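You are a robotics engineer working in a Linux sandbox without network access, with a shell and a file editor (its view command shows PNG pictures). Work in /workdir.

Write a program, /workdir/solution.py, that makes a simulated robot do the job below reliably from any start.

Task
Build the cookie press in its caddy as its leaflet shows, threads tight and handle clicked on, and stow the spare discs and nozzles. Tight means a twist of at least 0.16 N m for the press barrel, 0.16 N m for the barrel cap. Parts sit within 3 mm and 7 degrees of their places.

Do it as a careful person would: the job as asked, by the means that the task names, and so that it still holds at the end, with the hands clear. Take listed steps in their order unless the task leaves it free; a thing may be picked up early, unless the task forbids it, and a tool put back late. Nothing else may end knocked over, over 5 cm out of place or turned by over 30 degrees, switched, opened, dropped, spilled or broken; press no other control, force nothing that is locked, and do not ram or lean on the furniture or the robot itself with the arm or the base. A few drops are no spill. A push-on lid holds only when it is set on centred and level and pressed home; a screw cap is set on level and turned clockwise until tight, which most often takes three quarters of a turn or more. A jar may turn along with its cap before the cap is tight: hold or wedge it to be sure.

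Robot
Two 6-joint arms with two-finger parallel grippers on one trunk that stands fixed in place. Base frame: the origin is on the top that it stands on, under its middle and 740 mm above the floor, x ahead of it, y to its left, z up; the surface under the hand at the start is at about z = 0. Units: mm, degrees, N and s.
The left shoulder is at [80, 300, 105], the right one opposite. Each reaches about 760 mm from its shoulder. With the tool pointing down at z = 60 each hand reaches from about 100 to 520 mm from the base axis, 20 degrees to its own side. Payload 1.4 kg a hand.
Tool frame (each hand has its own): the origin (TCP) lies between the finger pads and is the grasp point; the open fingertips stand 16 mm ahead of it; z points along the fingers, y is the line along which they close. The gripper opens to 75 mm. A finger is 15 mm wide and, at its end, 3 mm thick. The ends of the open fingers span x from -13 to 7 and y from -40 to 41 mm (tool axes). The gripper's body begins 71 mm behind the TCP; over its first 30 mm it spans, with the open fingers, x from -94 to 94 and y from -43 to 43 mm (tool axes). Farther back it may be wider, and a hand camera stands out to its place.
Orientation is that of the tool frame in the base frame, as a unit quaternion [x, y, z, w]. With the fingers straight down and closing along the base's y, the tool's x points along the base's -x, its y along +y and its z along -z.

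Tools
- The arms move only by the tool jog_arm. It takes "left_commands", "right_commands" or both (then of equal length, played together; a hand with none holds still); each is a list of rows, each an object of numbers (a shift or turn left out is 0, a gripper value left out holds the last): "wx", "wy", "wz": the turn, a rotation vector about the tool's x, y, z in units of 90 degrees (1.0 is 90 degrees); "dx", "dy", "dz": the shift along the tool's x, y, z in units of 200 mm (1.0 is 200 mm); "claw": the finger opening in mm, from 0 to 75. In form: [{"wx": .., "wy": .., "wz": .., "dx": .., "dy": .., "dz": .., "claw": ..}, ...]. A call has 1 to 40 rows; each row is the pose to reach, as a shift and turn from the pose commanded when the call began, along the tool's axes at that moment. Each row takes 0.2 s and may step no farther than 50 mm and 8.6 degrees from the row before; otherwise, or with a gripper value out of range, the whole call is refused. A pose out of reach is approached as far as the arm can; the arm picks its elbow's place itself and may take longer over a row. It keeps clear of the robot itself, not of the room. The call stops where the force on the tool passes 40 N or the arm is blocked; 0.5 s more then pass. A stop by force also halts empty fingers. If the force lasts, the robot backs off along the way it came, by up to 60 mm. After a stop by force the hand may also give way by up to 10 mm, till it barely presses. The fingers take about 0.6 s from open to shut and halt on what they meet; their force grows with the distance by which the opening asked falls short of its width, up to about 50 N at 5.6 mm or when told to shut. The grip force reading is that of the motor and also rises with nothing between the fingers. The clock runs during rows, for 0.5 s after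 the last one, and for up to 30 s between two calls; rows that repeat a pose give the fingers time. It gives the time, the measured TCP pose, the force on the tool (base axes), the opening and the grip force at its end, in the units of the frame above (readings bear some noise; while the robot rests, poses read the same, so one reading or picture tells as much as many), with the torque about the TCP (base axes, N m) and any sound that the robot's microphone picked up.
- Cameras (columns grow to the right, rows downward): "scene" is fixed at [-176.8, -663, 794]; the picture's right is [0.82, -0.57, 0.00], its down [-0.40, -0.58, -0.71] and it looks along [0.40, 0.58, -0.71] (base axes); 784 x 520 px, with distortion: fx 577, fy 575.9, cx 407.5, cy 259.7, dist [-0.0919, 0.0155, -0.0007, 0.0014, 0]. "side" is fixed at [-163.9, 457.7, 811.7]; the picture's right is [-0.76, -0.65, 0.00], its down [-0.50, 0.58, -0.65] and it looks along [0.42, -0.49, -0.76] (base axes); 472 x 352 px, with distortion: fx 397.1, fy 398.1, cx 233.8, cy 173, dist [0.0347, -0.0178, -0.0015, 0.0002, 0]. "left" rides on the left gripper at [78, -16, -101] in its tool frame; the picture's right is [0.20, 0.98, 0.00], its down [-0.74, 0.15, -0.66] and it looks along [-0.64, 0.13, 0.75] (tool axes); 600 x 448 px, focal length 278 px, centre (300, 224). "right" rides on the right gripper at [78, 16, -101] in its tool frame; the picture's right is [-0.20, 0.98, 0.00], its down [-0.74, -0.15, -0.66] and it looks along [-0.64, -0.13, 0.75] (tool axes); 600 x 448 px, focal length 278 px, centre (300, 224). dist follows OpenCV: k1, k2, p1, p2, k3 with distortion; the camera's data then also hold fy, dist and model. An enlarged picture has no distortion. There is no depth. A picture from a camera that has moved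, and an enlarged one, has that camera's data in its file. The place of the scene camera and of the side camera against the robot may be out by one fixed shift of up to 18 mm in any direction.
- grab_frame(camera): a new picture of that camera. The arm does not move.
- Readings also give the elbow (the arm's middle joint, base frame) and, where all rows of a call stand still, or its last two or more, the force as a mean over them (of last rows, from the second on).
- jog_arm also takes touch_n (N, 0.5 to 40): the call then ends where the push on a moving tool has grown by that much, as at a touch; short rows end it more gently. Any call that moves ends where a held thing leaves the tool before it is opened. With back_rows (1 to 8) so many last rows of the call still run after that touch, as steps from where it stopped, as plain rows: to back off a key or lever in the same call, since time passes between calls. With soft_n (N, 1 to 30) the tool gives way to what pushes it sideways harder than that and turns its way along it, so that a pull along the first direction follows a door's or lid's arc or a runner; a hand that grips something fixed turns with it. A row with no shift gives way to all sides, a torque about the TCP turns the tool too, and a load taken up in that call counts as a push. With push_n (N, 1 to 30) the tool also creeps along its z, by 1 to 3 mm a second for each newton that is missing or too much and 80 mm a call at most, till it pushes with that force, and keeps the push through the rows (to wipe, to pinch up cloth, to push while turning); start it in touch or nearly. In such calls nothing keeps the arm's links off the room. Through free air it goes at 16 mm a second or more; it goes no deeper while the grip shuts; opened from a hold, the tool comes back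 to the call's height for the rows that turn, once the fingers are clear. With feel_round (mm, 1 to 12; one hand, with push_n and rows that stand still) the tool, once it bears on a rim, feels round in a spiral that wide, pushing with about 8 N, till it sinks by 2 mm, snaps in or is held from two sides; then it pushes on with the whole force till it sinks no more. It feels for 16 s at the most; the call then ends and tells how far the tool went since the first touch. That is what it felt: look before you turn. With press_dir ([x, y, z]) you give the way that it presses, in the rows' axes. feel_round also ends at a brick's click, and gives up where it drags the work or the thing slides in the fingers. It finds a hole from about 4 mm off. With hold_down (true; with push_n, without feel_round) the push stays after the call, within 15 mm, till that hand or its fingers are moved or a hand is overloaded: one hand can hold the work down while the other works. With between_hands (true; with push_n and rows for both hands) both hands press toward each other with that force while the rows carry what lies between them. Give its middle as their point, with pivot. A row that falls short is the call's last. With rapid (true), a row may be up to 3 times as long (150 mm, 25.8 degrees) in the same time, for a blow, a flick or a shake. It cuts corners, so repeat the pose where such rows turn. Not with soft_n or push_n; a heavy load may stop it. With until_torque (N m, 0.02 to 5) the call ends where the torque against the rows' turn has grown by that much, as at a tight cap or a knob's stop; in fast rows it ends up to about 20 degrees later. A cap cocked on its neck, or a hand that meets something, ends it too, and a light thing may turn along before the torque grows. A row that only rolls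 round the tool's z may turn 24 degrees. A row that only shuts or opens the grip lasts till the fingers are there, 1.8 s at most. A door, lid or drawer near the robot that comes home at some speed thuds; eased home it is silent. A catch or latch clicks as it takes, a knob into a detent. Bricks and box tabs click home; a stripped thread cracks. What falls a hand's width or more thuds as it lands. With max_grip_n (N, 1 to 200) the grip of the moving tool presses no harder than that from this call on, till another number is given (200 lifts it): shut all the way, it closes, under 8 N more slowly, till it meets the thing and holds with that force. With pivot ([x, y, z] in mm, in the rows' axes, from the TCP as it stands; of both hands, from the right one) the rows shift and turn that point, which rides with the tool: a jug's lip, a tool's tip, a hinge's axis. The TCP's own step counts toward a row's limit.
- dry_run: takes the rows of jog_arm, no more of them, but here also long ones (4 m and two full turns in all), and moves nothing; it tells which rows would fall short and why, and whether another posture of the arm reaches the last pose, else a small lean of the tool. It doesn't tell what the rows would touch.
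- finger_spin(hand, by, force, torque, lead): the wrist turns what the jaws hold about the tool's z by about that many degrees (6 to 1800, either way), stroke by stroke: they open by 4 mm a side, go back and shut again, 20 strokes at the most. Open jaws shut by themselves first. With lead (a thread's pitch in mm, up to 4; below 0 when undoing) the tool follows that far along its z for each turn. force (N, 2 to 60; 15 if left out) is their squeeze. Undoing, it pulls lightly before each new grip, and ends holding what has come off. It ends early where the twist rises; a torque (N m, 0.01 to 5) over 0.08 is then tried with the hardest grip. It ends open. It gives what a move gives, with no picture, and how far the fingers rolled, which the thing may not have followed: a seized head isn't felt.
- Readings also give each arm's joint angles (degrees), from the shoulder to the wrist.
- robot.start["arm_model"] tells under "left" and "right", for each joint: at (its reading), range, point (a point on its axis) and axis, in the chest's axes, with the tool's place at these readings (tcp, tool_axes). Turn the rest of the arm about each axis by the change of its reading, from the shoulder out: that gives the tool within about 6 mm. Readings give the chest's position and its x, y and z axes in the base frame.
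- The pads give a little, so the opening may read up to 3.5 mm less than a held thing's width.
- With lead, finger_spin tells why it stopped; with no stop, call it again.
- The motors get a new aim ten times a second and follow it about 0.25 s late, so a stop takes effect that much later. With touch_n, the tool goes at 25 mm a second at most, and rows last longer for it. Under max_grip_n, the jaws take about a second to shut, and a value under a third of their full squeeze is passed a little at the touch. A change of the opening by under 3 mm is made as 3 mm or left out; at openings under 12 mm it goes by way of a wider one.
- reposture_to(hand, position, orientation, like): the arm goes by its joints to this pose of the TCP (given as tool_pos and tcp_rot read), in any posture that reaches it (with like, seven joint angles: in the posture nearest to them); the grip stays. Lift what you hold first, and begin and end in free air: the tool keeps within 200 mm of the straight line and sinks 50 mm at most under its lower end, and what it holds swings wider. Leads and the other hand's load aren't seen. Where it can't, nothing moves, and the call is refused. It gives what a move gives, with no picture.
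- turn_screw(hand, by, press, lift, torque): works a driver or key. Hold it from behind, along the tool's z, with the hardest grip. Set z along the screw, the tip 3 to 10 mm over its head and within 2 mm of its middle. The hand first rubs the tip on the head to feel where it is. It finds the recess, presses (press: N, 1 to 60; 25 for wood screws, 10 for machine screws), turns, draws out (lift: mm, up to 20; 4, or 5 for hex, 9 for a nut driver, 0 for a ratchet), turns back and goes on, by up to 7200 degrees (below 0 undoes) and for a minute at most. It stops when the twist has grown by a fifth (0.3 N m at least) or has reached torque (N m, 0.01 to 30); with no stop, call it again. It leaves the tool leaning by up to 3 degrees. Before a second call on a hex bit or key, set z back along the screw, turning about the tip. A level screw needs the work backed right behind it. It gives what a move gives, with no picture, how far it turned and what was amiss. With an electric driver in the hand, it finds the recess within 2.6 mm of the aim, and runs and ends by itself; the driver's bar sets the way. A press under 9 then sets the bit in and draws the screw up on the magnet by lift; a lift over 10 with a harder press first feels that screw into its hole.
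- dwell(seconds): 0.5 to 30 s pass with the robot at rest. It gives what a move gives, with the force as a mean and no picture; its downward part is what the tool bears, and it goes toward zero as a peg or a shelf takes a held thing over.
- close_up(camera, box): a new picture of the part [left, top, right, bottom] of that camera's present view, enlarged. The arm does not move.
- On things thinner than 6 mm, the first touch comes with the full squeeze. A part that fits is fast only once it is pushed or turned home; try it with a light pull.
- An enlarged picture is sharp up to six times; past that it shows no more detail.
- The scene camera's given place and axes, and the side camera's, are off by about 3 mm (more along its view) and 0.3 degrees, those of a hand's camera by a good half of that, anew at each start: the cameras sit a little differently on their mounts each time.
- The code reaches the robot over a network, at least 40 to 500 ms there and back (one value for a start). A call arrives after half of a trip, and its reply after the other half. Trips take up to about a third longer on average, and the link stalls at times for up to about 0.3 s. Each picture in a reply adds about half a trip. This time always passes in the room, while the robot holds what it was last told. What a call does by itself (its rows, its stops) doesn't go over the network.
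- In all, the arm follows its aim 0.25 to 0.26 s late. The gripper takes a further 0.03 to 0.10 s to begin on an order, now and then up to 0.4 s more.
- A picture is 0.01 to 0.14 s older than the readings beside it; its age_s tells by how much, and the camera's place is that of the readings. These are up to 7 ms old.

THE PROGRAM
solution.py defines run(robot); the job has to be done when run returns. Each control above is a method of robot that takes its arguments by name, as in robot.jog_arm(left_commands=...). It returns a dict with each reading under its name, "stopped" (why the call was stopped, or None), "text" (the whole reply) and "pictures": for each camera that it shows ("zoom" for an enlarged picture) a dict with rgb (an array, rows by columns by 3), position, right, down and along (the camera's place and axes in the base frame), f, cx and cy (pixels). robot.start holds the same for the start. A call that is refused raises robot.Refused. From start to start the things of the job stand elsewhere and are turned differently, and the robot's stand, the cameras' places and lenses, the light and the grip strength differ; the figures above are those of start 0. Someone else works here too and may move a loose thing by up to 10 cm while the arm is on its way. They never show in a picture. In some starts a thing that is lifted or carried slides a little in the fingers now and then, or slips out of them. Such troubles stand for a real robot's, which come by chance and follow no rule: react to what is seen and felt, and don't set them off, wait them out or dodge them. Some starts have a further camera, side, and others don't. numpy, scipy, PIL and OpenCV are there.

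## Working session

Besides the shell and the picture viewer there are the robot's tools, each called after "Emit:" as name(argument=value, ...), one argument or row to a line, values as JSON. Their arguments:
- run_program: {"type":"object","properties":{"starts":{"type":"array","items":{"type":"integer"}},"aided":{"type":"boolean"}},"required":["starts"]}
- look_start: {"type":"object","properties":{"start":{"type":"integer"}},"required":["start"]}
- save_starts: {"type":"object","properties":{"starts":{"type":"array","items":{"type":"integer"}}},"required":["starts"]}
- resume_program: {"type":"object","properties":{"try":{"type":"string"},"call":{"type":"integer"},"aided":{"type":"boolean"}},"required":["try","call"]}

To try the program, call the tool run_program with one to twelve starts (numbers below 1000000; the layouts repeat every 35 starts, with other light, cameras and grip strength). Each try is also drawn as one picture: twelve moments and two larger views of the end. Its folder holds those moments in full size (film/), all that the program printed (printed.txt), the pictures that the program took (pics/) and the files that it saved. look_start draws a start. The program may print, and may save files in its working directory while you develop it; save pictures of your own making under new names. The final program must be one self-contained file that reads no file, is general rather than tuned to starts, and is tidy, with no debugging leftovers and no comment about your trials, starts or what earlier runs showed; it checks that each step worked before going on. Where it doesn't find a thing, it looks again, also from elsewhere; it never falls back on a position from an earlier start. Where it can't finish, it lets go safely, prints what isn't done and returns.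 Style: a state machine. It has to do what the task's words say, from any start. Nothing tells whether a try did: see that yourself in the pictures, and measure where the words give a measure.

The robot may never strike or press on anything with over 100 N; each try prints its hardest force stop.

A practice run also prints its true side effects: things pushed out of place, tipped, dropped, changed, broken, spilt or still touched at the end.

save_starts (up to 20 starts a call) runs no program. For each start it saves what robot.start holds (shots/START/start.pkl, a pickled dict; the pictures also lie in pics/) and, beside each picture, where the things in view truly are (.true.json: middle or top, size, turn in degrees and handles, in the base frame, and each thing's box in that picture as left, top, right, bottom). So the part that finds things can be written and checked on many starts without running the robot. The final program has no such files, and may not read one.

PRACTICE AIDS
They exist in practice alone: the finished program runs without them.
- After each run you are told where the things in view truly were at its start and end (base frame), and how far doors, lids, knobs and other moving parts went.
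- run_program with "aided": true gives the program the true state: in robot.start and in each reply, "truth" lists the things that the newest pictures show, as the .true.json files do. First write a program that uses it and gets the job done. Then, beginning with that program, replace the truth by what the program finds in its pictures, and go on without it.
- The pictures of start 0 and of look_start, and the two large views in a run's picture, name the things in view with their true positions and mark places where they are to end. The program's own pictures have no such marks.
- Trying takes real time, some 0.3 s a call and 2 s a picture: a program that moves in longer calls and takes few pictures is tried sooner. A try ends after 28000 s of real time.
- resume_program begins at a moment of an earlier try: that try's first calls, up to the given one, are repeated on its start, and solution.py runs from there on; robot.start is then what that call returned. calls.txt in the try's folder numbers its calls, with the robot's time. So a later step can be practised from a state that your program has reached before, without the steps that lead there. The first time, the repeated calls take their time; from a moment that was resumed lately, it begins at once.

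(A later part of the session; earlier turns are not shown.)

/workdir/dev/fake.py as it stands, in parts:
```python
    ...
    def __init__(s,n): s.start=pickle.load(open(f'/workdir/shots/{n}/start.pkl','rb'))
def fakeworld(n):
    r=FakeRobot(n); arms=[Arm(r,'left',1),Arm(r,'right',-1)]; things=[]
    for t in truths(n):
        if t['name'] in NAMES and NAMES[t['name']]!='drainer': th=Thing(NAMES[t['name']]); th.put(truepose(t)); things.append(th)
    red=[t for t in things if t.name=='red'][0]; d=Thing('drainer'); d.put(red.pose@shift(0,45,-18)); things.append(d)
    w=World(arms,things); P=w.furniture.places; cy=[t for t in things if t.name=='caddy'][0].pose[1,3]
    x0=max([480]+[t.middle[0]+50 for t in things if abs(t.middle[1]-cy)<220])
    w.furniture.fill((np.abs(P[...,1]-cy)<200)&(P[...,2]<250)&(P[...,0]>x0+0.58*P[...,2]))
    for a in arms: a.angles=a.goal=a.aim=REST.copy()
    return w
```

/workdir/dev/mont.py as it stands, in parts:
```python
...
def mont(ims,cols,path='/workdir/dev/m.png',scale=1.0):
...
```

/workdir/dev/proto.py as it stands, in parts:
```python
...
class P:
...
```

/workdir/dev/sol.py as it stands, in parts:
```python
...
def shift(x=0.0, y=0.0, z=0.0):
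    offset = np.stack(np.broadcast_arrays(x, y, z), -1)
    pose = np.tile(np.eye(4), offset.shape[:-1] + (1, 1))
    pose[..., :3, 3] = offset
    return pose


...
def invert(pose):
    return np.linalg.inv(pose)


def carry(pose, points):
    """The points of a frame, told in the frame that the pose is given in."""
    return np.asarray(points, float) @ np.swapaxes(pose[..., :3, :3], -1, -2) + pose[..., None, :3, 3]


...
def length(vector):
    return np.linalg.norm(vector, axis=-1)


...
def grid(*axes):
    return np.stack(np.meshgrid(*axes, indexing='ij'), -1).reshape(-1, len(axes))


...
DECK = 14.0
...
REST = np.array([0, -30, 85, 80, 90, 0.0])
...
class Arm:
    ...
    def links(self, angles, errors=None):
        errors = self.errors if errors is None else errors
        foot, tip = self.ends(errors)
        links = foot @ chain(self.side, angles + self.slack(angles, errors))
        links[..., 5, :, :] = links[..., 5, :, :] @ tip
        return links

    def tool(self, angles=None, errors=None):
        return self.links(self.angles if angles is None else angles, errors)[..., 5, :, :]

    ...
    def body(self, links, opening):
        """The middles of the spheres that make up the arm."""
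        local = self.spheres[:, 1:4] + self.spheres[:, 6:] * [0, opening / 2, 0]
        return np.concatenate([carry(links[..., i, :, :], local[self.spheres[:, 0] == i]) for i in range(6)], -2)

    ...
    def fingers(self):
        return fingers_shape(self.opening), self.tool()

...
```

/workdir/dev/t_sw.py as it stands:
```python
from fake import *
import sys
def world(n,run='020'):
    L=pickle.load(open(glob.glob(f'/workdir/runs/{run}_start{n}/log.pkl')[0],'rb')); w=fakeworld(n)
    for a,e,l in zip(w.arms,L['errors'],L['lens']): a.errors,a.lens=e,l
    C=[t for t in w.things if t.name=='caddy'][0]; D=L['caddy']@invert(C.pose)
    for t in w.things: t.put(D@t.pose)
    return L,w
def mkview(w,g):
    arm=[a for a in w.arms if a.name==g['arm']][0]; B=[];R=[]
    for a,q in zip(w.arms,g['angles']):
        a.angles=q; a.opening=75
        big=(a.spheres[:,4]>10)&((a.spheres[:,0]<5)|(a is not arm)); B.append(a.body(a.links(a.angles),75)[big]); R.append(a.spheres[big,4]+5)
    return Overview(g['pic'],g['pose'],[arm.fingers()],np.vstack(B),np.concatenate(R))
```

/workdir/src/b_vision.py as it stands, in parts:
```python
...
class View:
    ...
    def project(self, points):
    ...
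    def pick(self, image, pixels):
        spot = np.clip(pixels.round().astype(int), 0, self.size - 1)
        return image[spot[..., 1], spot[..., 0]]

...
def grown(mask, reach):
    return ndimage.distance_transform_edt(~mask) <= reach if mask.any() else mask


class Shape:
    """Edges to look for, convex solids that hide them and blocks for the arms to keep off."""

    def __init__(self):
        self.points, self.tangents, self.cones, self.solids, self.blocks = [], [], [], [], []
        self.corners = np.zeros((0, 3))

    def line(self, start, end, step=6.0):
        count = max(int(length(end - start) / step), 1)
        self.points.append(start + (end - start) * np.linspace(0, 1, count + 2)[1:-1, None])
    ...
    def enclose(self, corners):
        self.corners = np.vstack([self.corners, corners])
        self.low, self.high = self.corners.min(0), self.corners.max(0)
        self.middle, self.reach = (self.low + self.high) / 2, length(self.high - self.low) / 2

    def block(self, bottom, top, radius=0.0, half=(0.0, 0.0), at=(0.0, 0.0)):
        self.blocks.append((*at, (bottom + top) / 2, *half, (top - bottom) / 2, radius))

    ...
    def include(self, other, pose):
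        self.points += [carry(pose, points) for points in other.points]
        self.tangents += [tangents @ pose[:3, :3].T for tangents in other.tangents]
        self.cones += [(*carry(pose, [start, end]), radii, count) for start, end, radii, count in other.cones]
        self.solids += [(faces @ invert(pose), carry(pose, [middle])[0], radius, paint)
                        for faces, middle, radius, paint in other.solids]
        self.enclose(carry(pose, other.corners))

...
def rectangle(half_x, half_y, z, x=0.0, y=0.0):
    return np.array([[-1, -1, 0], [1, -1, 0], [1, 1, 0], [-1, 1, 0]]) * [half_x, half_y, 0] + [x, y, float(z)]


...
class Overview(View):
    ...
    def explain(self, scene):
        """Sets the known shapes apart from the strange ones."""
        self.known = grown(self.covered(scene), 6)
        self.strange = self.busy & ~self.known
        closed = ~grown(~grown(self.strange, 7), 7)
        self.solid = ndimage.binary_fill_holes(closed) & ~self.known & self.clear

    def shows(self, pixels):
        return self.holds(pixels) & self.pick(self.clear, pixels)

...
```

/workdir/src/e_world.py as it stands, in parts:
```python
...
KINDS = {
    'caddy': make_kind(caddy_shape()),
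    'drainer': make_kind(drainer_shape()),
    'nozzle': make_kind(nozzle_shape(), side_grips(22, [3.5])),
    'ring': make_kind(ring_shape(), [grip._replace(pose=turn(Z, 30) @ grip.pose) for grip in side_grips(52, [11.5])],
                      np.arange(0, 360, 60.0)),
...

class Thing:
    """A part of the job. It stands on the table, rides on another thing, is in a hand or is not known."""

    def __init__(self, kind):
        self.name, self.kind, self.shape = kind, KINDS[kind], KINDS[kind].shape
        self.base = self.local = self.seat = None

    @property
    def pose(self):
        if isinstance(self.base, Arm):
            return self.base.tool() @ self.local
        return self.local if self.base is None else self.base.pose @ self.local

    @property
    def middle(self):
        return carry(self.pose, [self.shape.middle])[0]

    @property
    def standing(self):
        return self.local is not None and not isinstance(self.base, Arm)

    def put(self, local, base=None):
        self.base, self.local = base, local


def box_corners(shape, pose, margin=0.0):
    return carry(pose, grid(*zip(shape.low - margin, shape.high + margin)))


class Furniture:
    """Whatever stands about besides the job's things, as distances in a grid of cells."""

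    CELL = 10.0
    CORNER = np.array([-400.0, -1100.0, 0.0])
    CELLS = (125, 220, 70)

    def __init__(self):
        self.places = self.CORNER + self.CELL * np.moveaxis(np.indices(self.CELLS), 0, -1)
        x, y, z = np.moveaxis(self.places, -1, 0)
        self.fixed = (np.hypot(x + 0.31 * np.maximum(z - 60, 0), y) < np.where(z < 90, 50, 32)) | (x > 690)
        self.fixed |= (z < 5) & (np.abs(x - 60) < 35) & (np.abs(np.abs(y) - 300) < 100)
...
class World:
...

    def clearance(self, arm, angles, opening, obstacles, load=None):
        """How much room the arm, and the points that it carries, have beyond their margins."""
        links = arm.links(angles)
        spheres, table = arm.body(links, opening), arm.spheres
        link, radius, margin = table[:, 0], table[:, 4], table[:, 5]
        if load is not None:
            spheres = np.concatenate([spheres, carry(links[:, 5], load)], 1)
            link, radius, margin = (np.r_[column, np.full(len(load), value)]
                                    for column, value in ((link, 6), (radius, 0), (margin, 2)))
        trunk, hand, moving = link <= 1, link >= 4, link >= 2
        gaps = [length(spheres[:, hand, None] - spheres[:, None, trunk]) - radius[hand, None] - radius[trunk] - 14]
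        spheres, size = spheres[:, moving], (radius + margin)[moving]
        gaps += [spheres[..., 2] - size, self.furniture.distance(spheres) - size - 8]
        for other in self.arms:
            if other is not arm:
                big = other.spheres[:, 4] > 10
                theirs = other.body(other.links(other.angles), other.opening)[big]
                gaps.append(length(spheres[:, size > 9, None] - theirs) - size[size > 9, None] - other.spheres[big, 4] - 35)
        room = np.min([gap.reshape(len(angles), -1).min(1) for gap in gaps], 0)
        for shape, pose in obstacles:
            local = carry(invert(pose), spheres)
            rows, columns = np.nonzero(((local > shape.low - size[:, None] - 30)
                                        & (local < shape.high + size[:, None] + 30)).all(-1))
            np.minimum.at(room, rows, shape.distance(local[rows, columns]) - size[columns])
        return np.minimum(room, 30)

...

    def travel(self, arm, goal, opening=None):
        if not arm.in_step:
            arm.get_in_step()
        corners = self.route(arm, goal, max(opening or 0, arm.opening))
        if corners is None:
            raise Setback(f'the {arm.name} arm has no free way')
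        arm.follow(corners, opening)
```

```bash
cd /workdir; python - <<'E'
p='src/e_world.py'; s=open(p).read()
i=s.index('class Thing:'); j=s.index('    def clearance(')
s=s[:i]+'''class Thing:
    """A part of the job. It stands on the table, rides on another thing, is in a hand or is missing."""

    def __init__(self, name):
        self.name, self.kind, self.shape = name, KINDS[name], KINDS[name].shape
        self.base = self.local = self.last_seen = None

    @property
    def pose(self):
        if isinstance(self.base, Arm):
            return self.base.tool() @ self.local
        return self.local if self.base is None else self.base.pose @ self.local

    @property
    def middle(self):
        return carry(self.pose, [self.shape.middle])[0]

    @property
    def root(self):
        return self.base if isinstance(self.base, Thing) else self

    @property
    def known(self):
        return self.root.local is not None

    @property
    def standing(self):
        return self.known and not isinstance(self.base, Arm)

    def put(self, local, base=None):
        self.base, self.local = base, local

    def lose(self):
        self.last_seen = self.middle if self.known else self.last_seen
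        self.put(None)


def box_corners(shape, pose, margin=0.0):
    return carry(pose, grid(*zip(shape.low - margin, shape.high + margin)))


def behind_backdrop(points):
    """Whether points lie behind the slanted plane along which leaflets lean at the back of the table."""
    return points[..., X] > 505 + 0.5 * points[..., Z]


class Furniture:
    """Whatever stands about besides the job's things, as distances in a grid of cells."""

    CELL = 10.0
    CORNER = np.array([-400.0, -1100.0, 0.0])
    CELLS = (125, 220, 70)

    def __init__(self):
        places = self.CORNER + self.CELL * np.moveaxis(np.indices(self.CELLS), 0, -1)
        x, y, z = np.moveaxis(places, -1, 0)
        self.fixed = (np.hypot(x + 0.31 * np.maximum(z - 60, 0), y) < np.where(z < 90, 50, 32)) | (x > 690)
        self.fixed |= (z < 5) & (np.abs(x - 60) < 35) & (np.abs(np.abs(y) - 300) < 100)
        self.doubtful = ((z < 195) | (behind_backdrop(places) & (z < 295))) & (x > -60) & ~self.fixed
        self.places = places[self.doubtful].astype(np.float32)
        self.seen_through = np.zeros(len(self.places), bool)
        self.votes = np.zeros(len(self.places), np.int8)
        self.build()

    def carve(self, view):
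        """Notes the cells through which the view sees the bare table or something that is known."""
        pixels = view.project(self.places)
        shown = view.shows(pixels) & (length(self.places - view.eye) < 650)
        cluttered, known = view.pick(closed(view.strange, 18), pixels), view.pick(view.known, pixels)
        ends = view.eye + (self.places - view.eye) * (view.eye[Z] / np.maximum(view.eye[Z] - self.places[:, Z:], 1))
        harmless = known | (behind_backdrop(ends) & ~behind_backdrop(self.places))
        self.seen_through |= shown & ~cluttered & ~known
        self.votes += shown * np.where(harmless, 1, -1).astype(np.int8)

    def build(self):
        """Keeps what no view has cleared, as far as it could stand on the table."""
        taken = np.zeros(self.CELLS, bool)
        taken[self.doubtful] = ~self.seen_through & (self.votes <= 0)
        for level in range(1, 31):
            below = taken[..., level - 1]
            taken[..., level] &= ndimage.binary_dilation(below, np.ones((3, 3))) if level % 2 else below
        taken[..., 0] = False
        taken[..., 8:22] |= taken[..., 6:20]
        self.field = (ndimage.distance_transform_edt(~(taken | self.fixed)) * self.CELL).astype(np.float32)

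    def distance(self, points):
        cells = np.moveaxis((points - self.CORNER) / self.CELL, -1, 0)
        return ndimage.map_coordinates(self.field, cells, order=1, mode='nearest')


class World:
    """What is known of the table, and the ways that an arm can take over it while the other one rests."""

    JOINT_LEVERS = np.array([5, 5, 4, 3, 3, 1.5])
    WAY_MARGIN = 14.0

    def __init__(self, arms, things):
        self.arms, self.things = arms, things
        self.furniture = Furniture()
        self.random = np.random.default_rng(0)

    def named(self, name):
        return [thing for thing in self.things if thing.name == name]

    def riders(self, base):
        return [thing for thing in self.things if thing.base is base]

    def whole(self, base, without=()):
        """One shape for a thing and all that rides on it."""
        shape = Shape()
        shape.include(base.shape, np.eye(4))
        for rider in self.riders(base):
            if rider not in without:
                shape.include(rider.shape, rider.local)
        return shape

    def scene(self, arm=None, without=()):
        """The shapes in the way of a camera."""
        shapes = [(thing.shape, thing.pose) for thing in self.things
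                  if thing.known and thing not in without and thing.root not in without]
        return shapes + [arm.fingers()] if arm else shapes

    def obstacles(self, without=()):
        """The things that stand about, and the room within which a missing one may be."""
        shapes = [(thing.shape, thing.pose) for thing in self.things if thing.standing and thing not in without]
        for thing in self.things:
            if thing.local is None and thing.last_seen is not None:
                room = Shape()
                room.enclose(grid([-130, 130], [-130, 130], [0, self.whole(thing).high[Z]]))
                room.block(0, room.high[Z], 130)
                shapes.append((room, shift(*thing.last_seen[:2])))
        return shapes

    def ground(self, spots):
        """The height of what a loose thing would rest on at these spots."""
        heights = np.zeros(len(spots))
        for name, top in (('caddy', DECK), ('drainer', 6.0)):
            for tray in self.named(name):
                if tray.known:
                    heights[(np.abs(carry(invert(tray.pose), spots)) < tray.shape.high)[:, :2].all(1)] = top
        return heights

'''+s[j:]
s=s.replace("theirs = other.body(other.links(other.angles), other.opening)[big]","theirs = other.body(other.links(REST), 75)[big]")
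s=s.replace('''    def travel(self, arm, goal, opening=None):
        if not arm.in_step:''','''    def travel(self, arm, goal, opening=None):
        for other in self.arms:
            if other is not arm and np.abs(other.angles - REST).max() > 5 and goal is not REST:
                self.travel(other, REST)
        if not arm.in_step:''')
open(p,'w').write(s)
p='src/b_vision.py'; s=open(p).read()
s=s.replace('''        closed = ~grown(~grown(self.strange, 7), 7)
        self.solid = ndimage.binary_fill_holes(closed) & ~self.known & self.clear
''','''        self.solid = closed(self.strange, 7) & ~self.known & self.clear
''')
s=s.replace('''class Shape:
''','''def closed(mask, reach):
    return ndimage.binary_fill_holes(~grown(~grown(mask, reach), reach))


class Shape:
''')
open(p,'w').write(s)
E
cd dev; python - <<'E'
s=open('fake.py').read()
i=s.index("    w=World(arms,things); P=")
s=s[:i]+'''    w=World(arms,things); F=w.furniture; P=F.places; cy=[t for t in things if t.name=='caddy'][0].pose[1,3]
    if wedge: F.seen_through=~((np.abs(P[...,1]-cy)<215)&(P[...,2]<270)&behind_backdrop(P)); F.build()
    for a in arms: a.angles=a.goal=a.aim=REST.copy()
    return w
'''
s=s.replace('def fakeworld(n):','def fakeworld(n,wedge=False):')
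s+='''def heightmap(w):
    F=w.furniture; H=((F.field==0)[...,:32]*np.arange(1,33)).max(-1)*10; H=H[::-1,::-1][10:100]
    im=cv2.applyColorMap(np.clip(H*0.85,0,255).astype(np.uint8),cv2.COLORMAP_JET)[...,::-1].copy(); im[H==0]=255; im=cv2.resize(im,None,fx=3.5,fy=3.5,interpolation=cv2.INTER_NEAREST)
    for t in w.things:
        if t.known:
            c=carry(t.pose,t.kind.skin if t.name not in('caddy','drainer') else rectangle(*t.shape.high[:2],0))
            cv2.polylines(im,[cv2.convexHull((np.c_[1095-c[:,1],745-c[:,0]]*0.35).astype(np.int32))],True,(0,0,0))
    return im
'''
open('fake.py','w').write(s)
E
cat > t6.py <<'E'
from t_sw import *
ims=[]
for n in (0,1,6,8,27):
    L,w=world(n); t0=time.time()
    for st in L['stops']:
        v=mkview(w,st[0]); v.explain(w.scene()); w.furniture.carve(v)
    t1=time.time(); w.furniture.build(); print(t1-t0,time.time()-t1); ims.append(heightmap(w))
mont(ims,2)
E
export OMP_NUM_THREADS=1 OPENBLAS_NUM_THREADS=1; python t6.py
```

```text
1.3215293884277344 0.1421678066253662
1.348827838897705 0.22741031646728516
1.3282663822174072 0.14011812210083008
1.3283441066741943 0.17739605903625488
1.3147854804992676 0.13265013694763184
```

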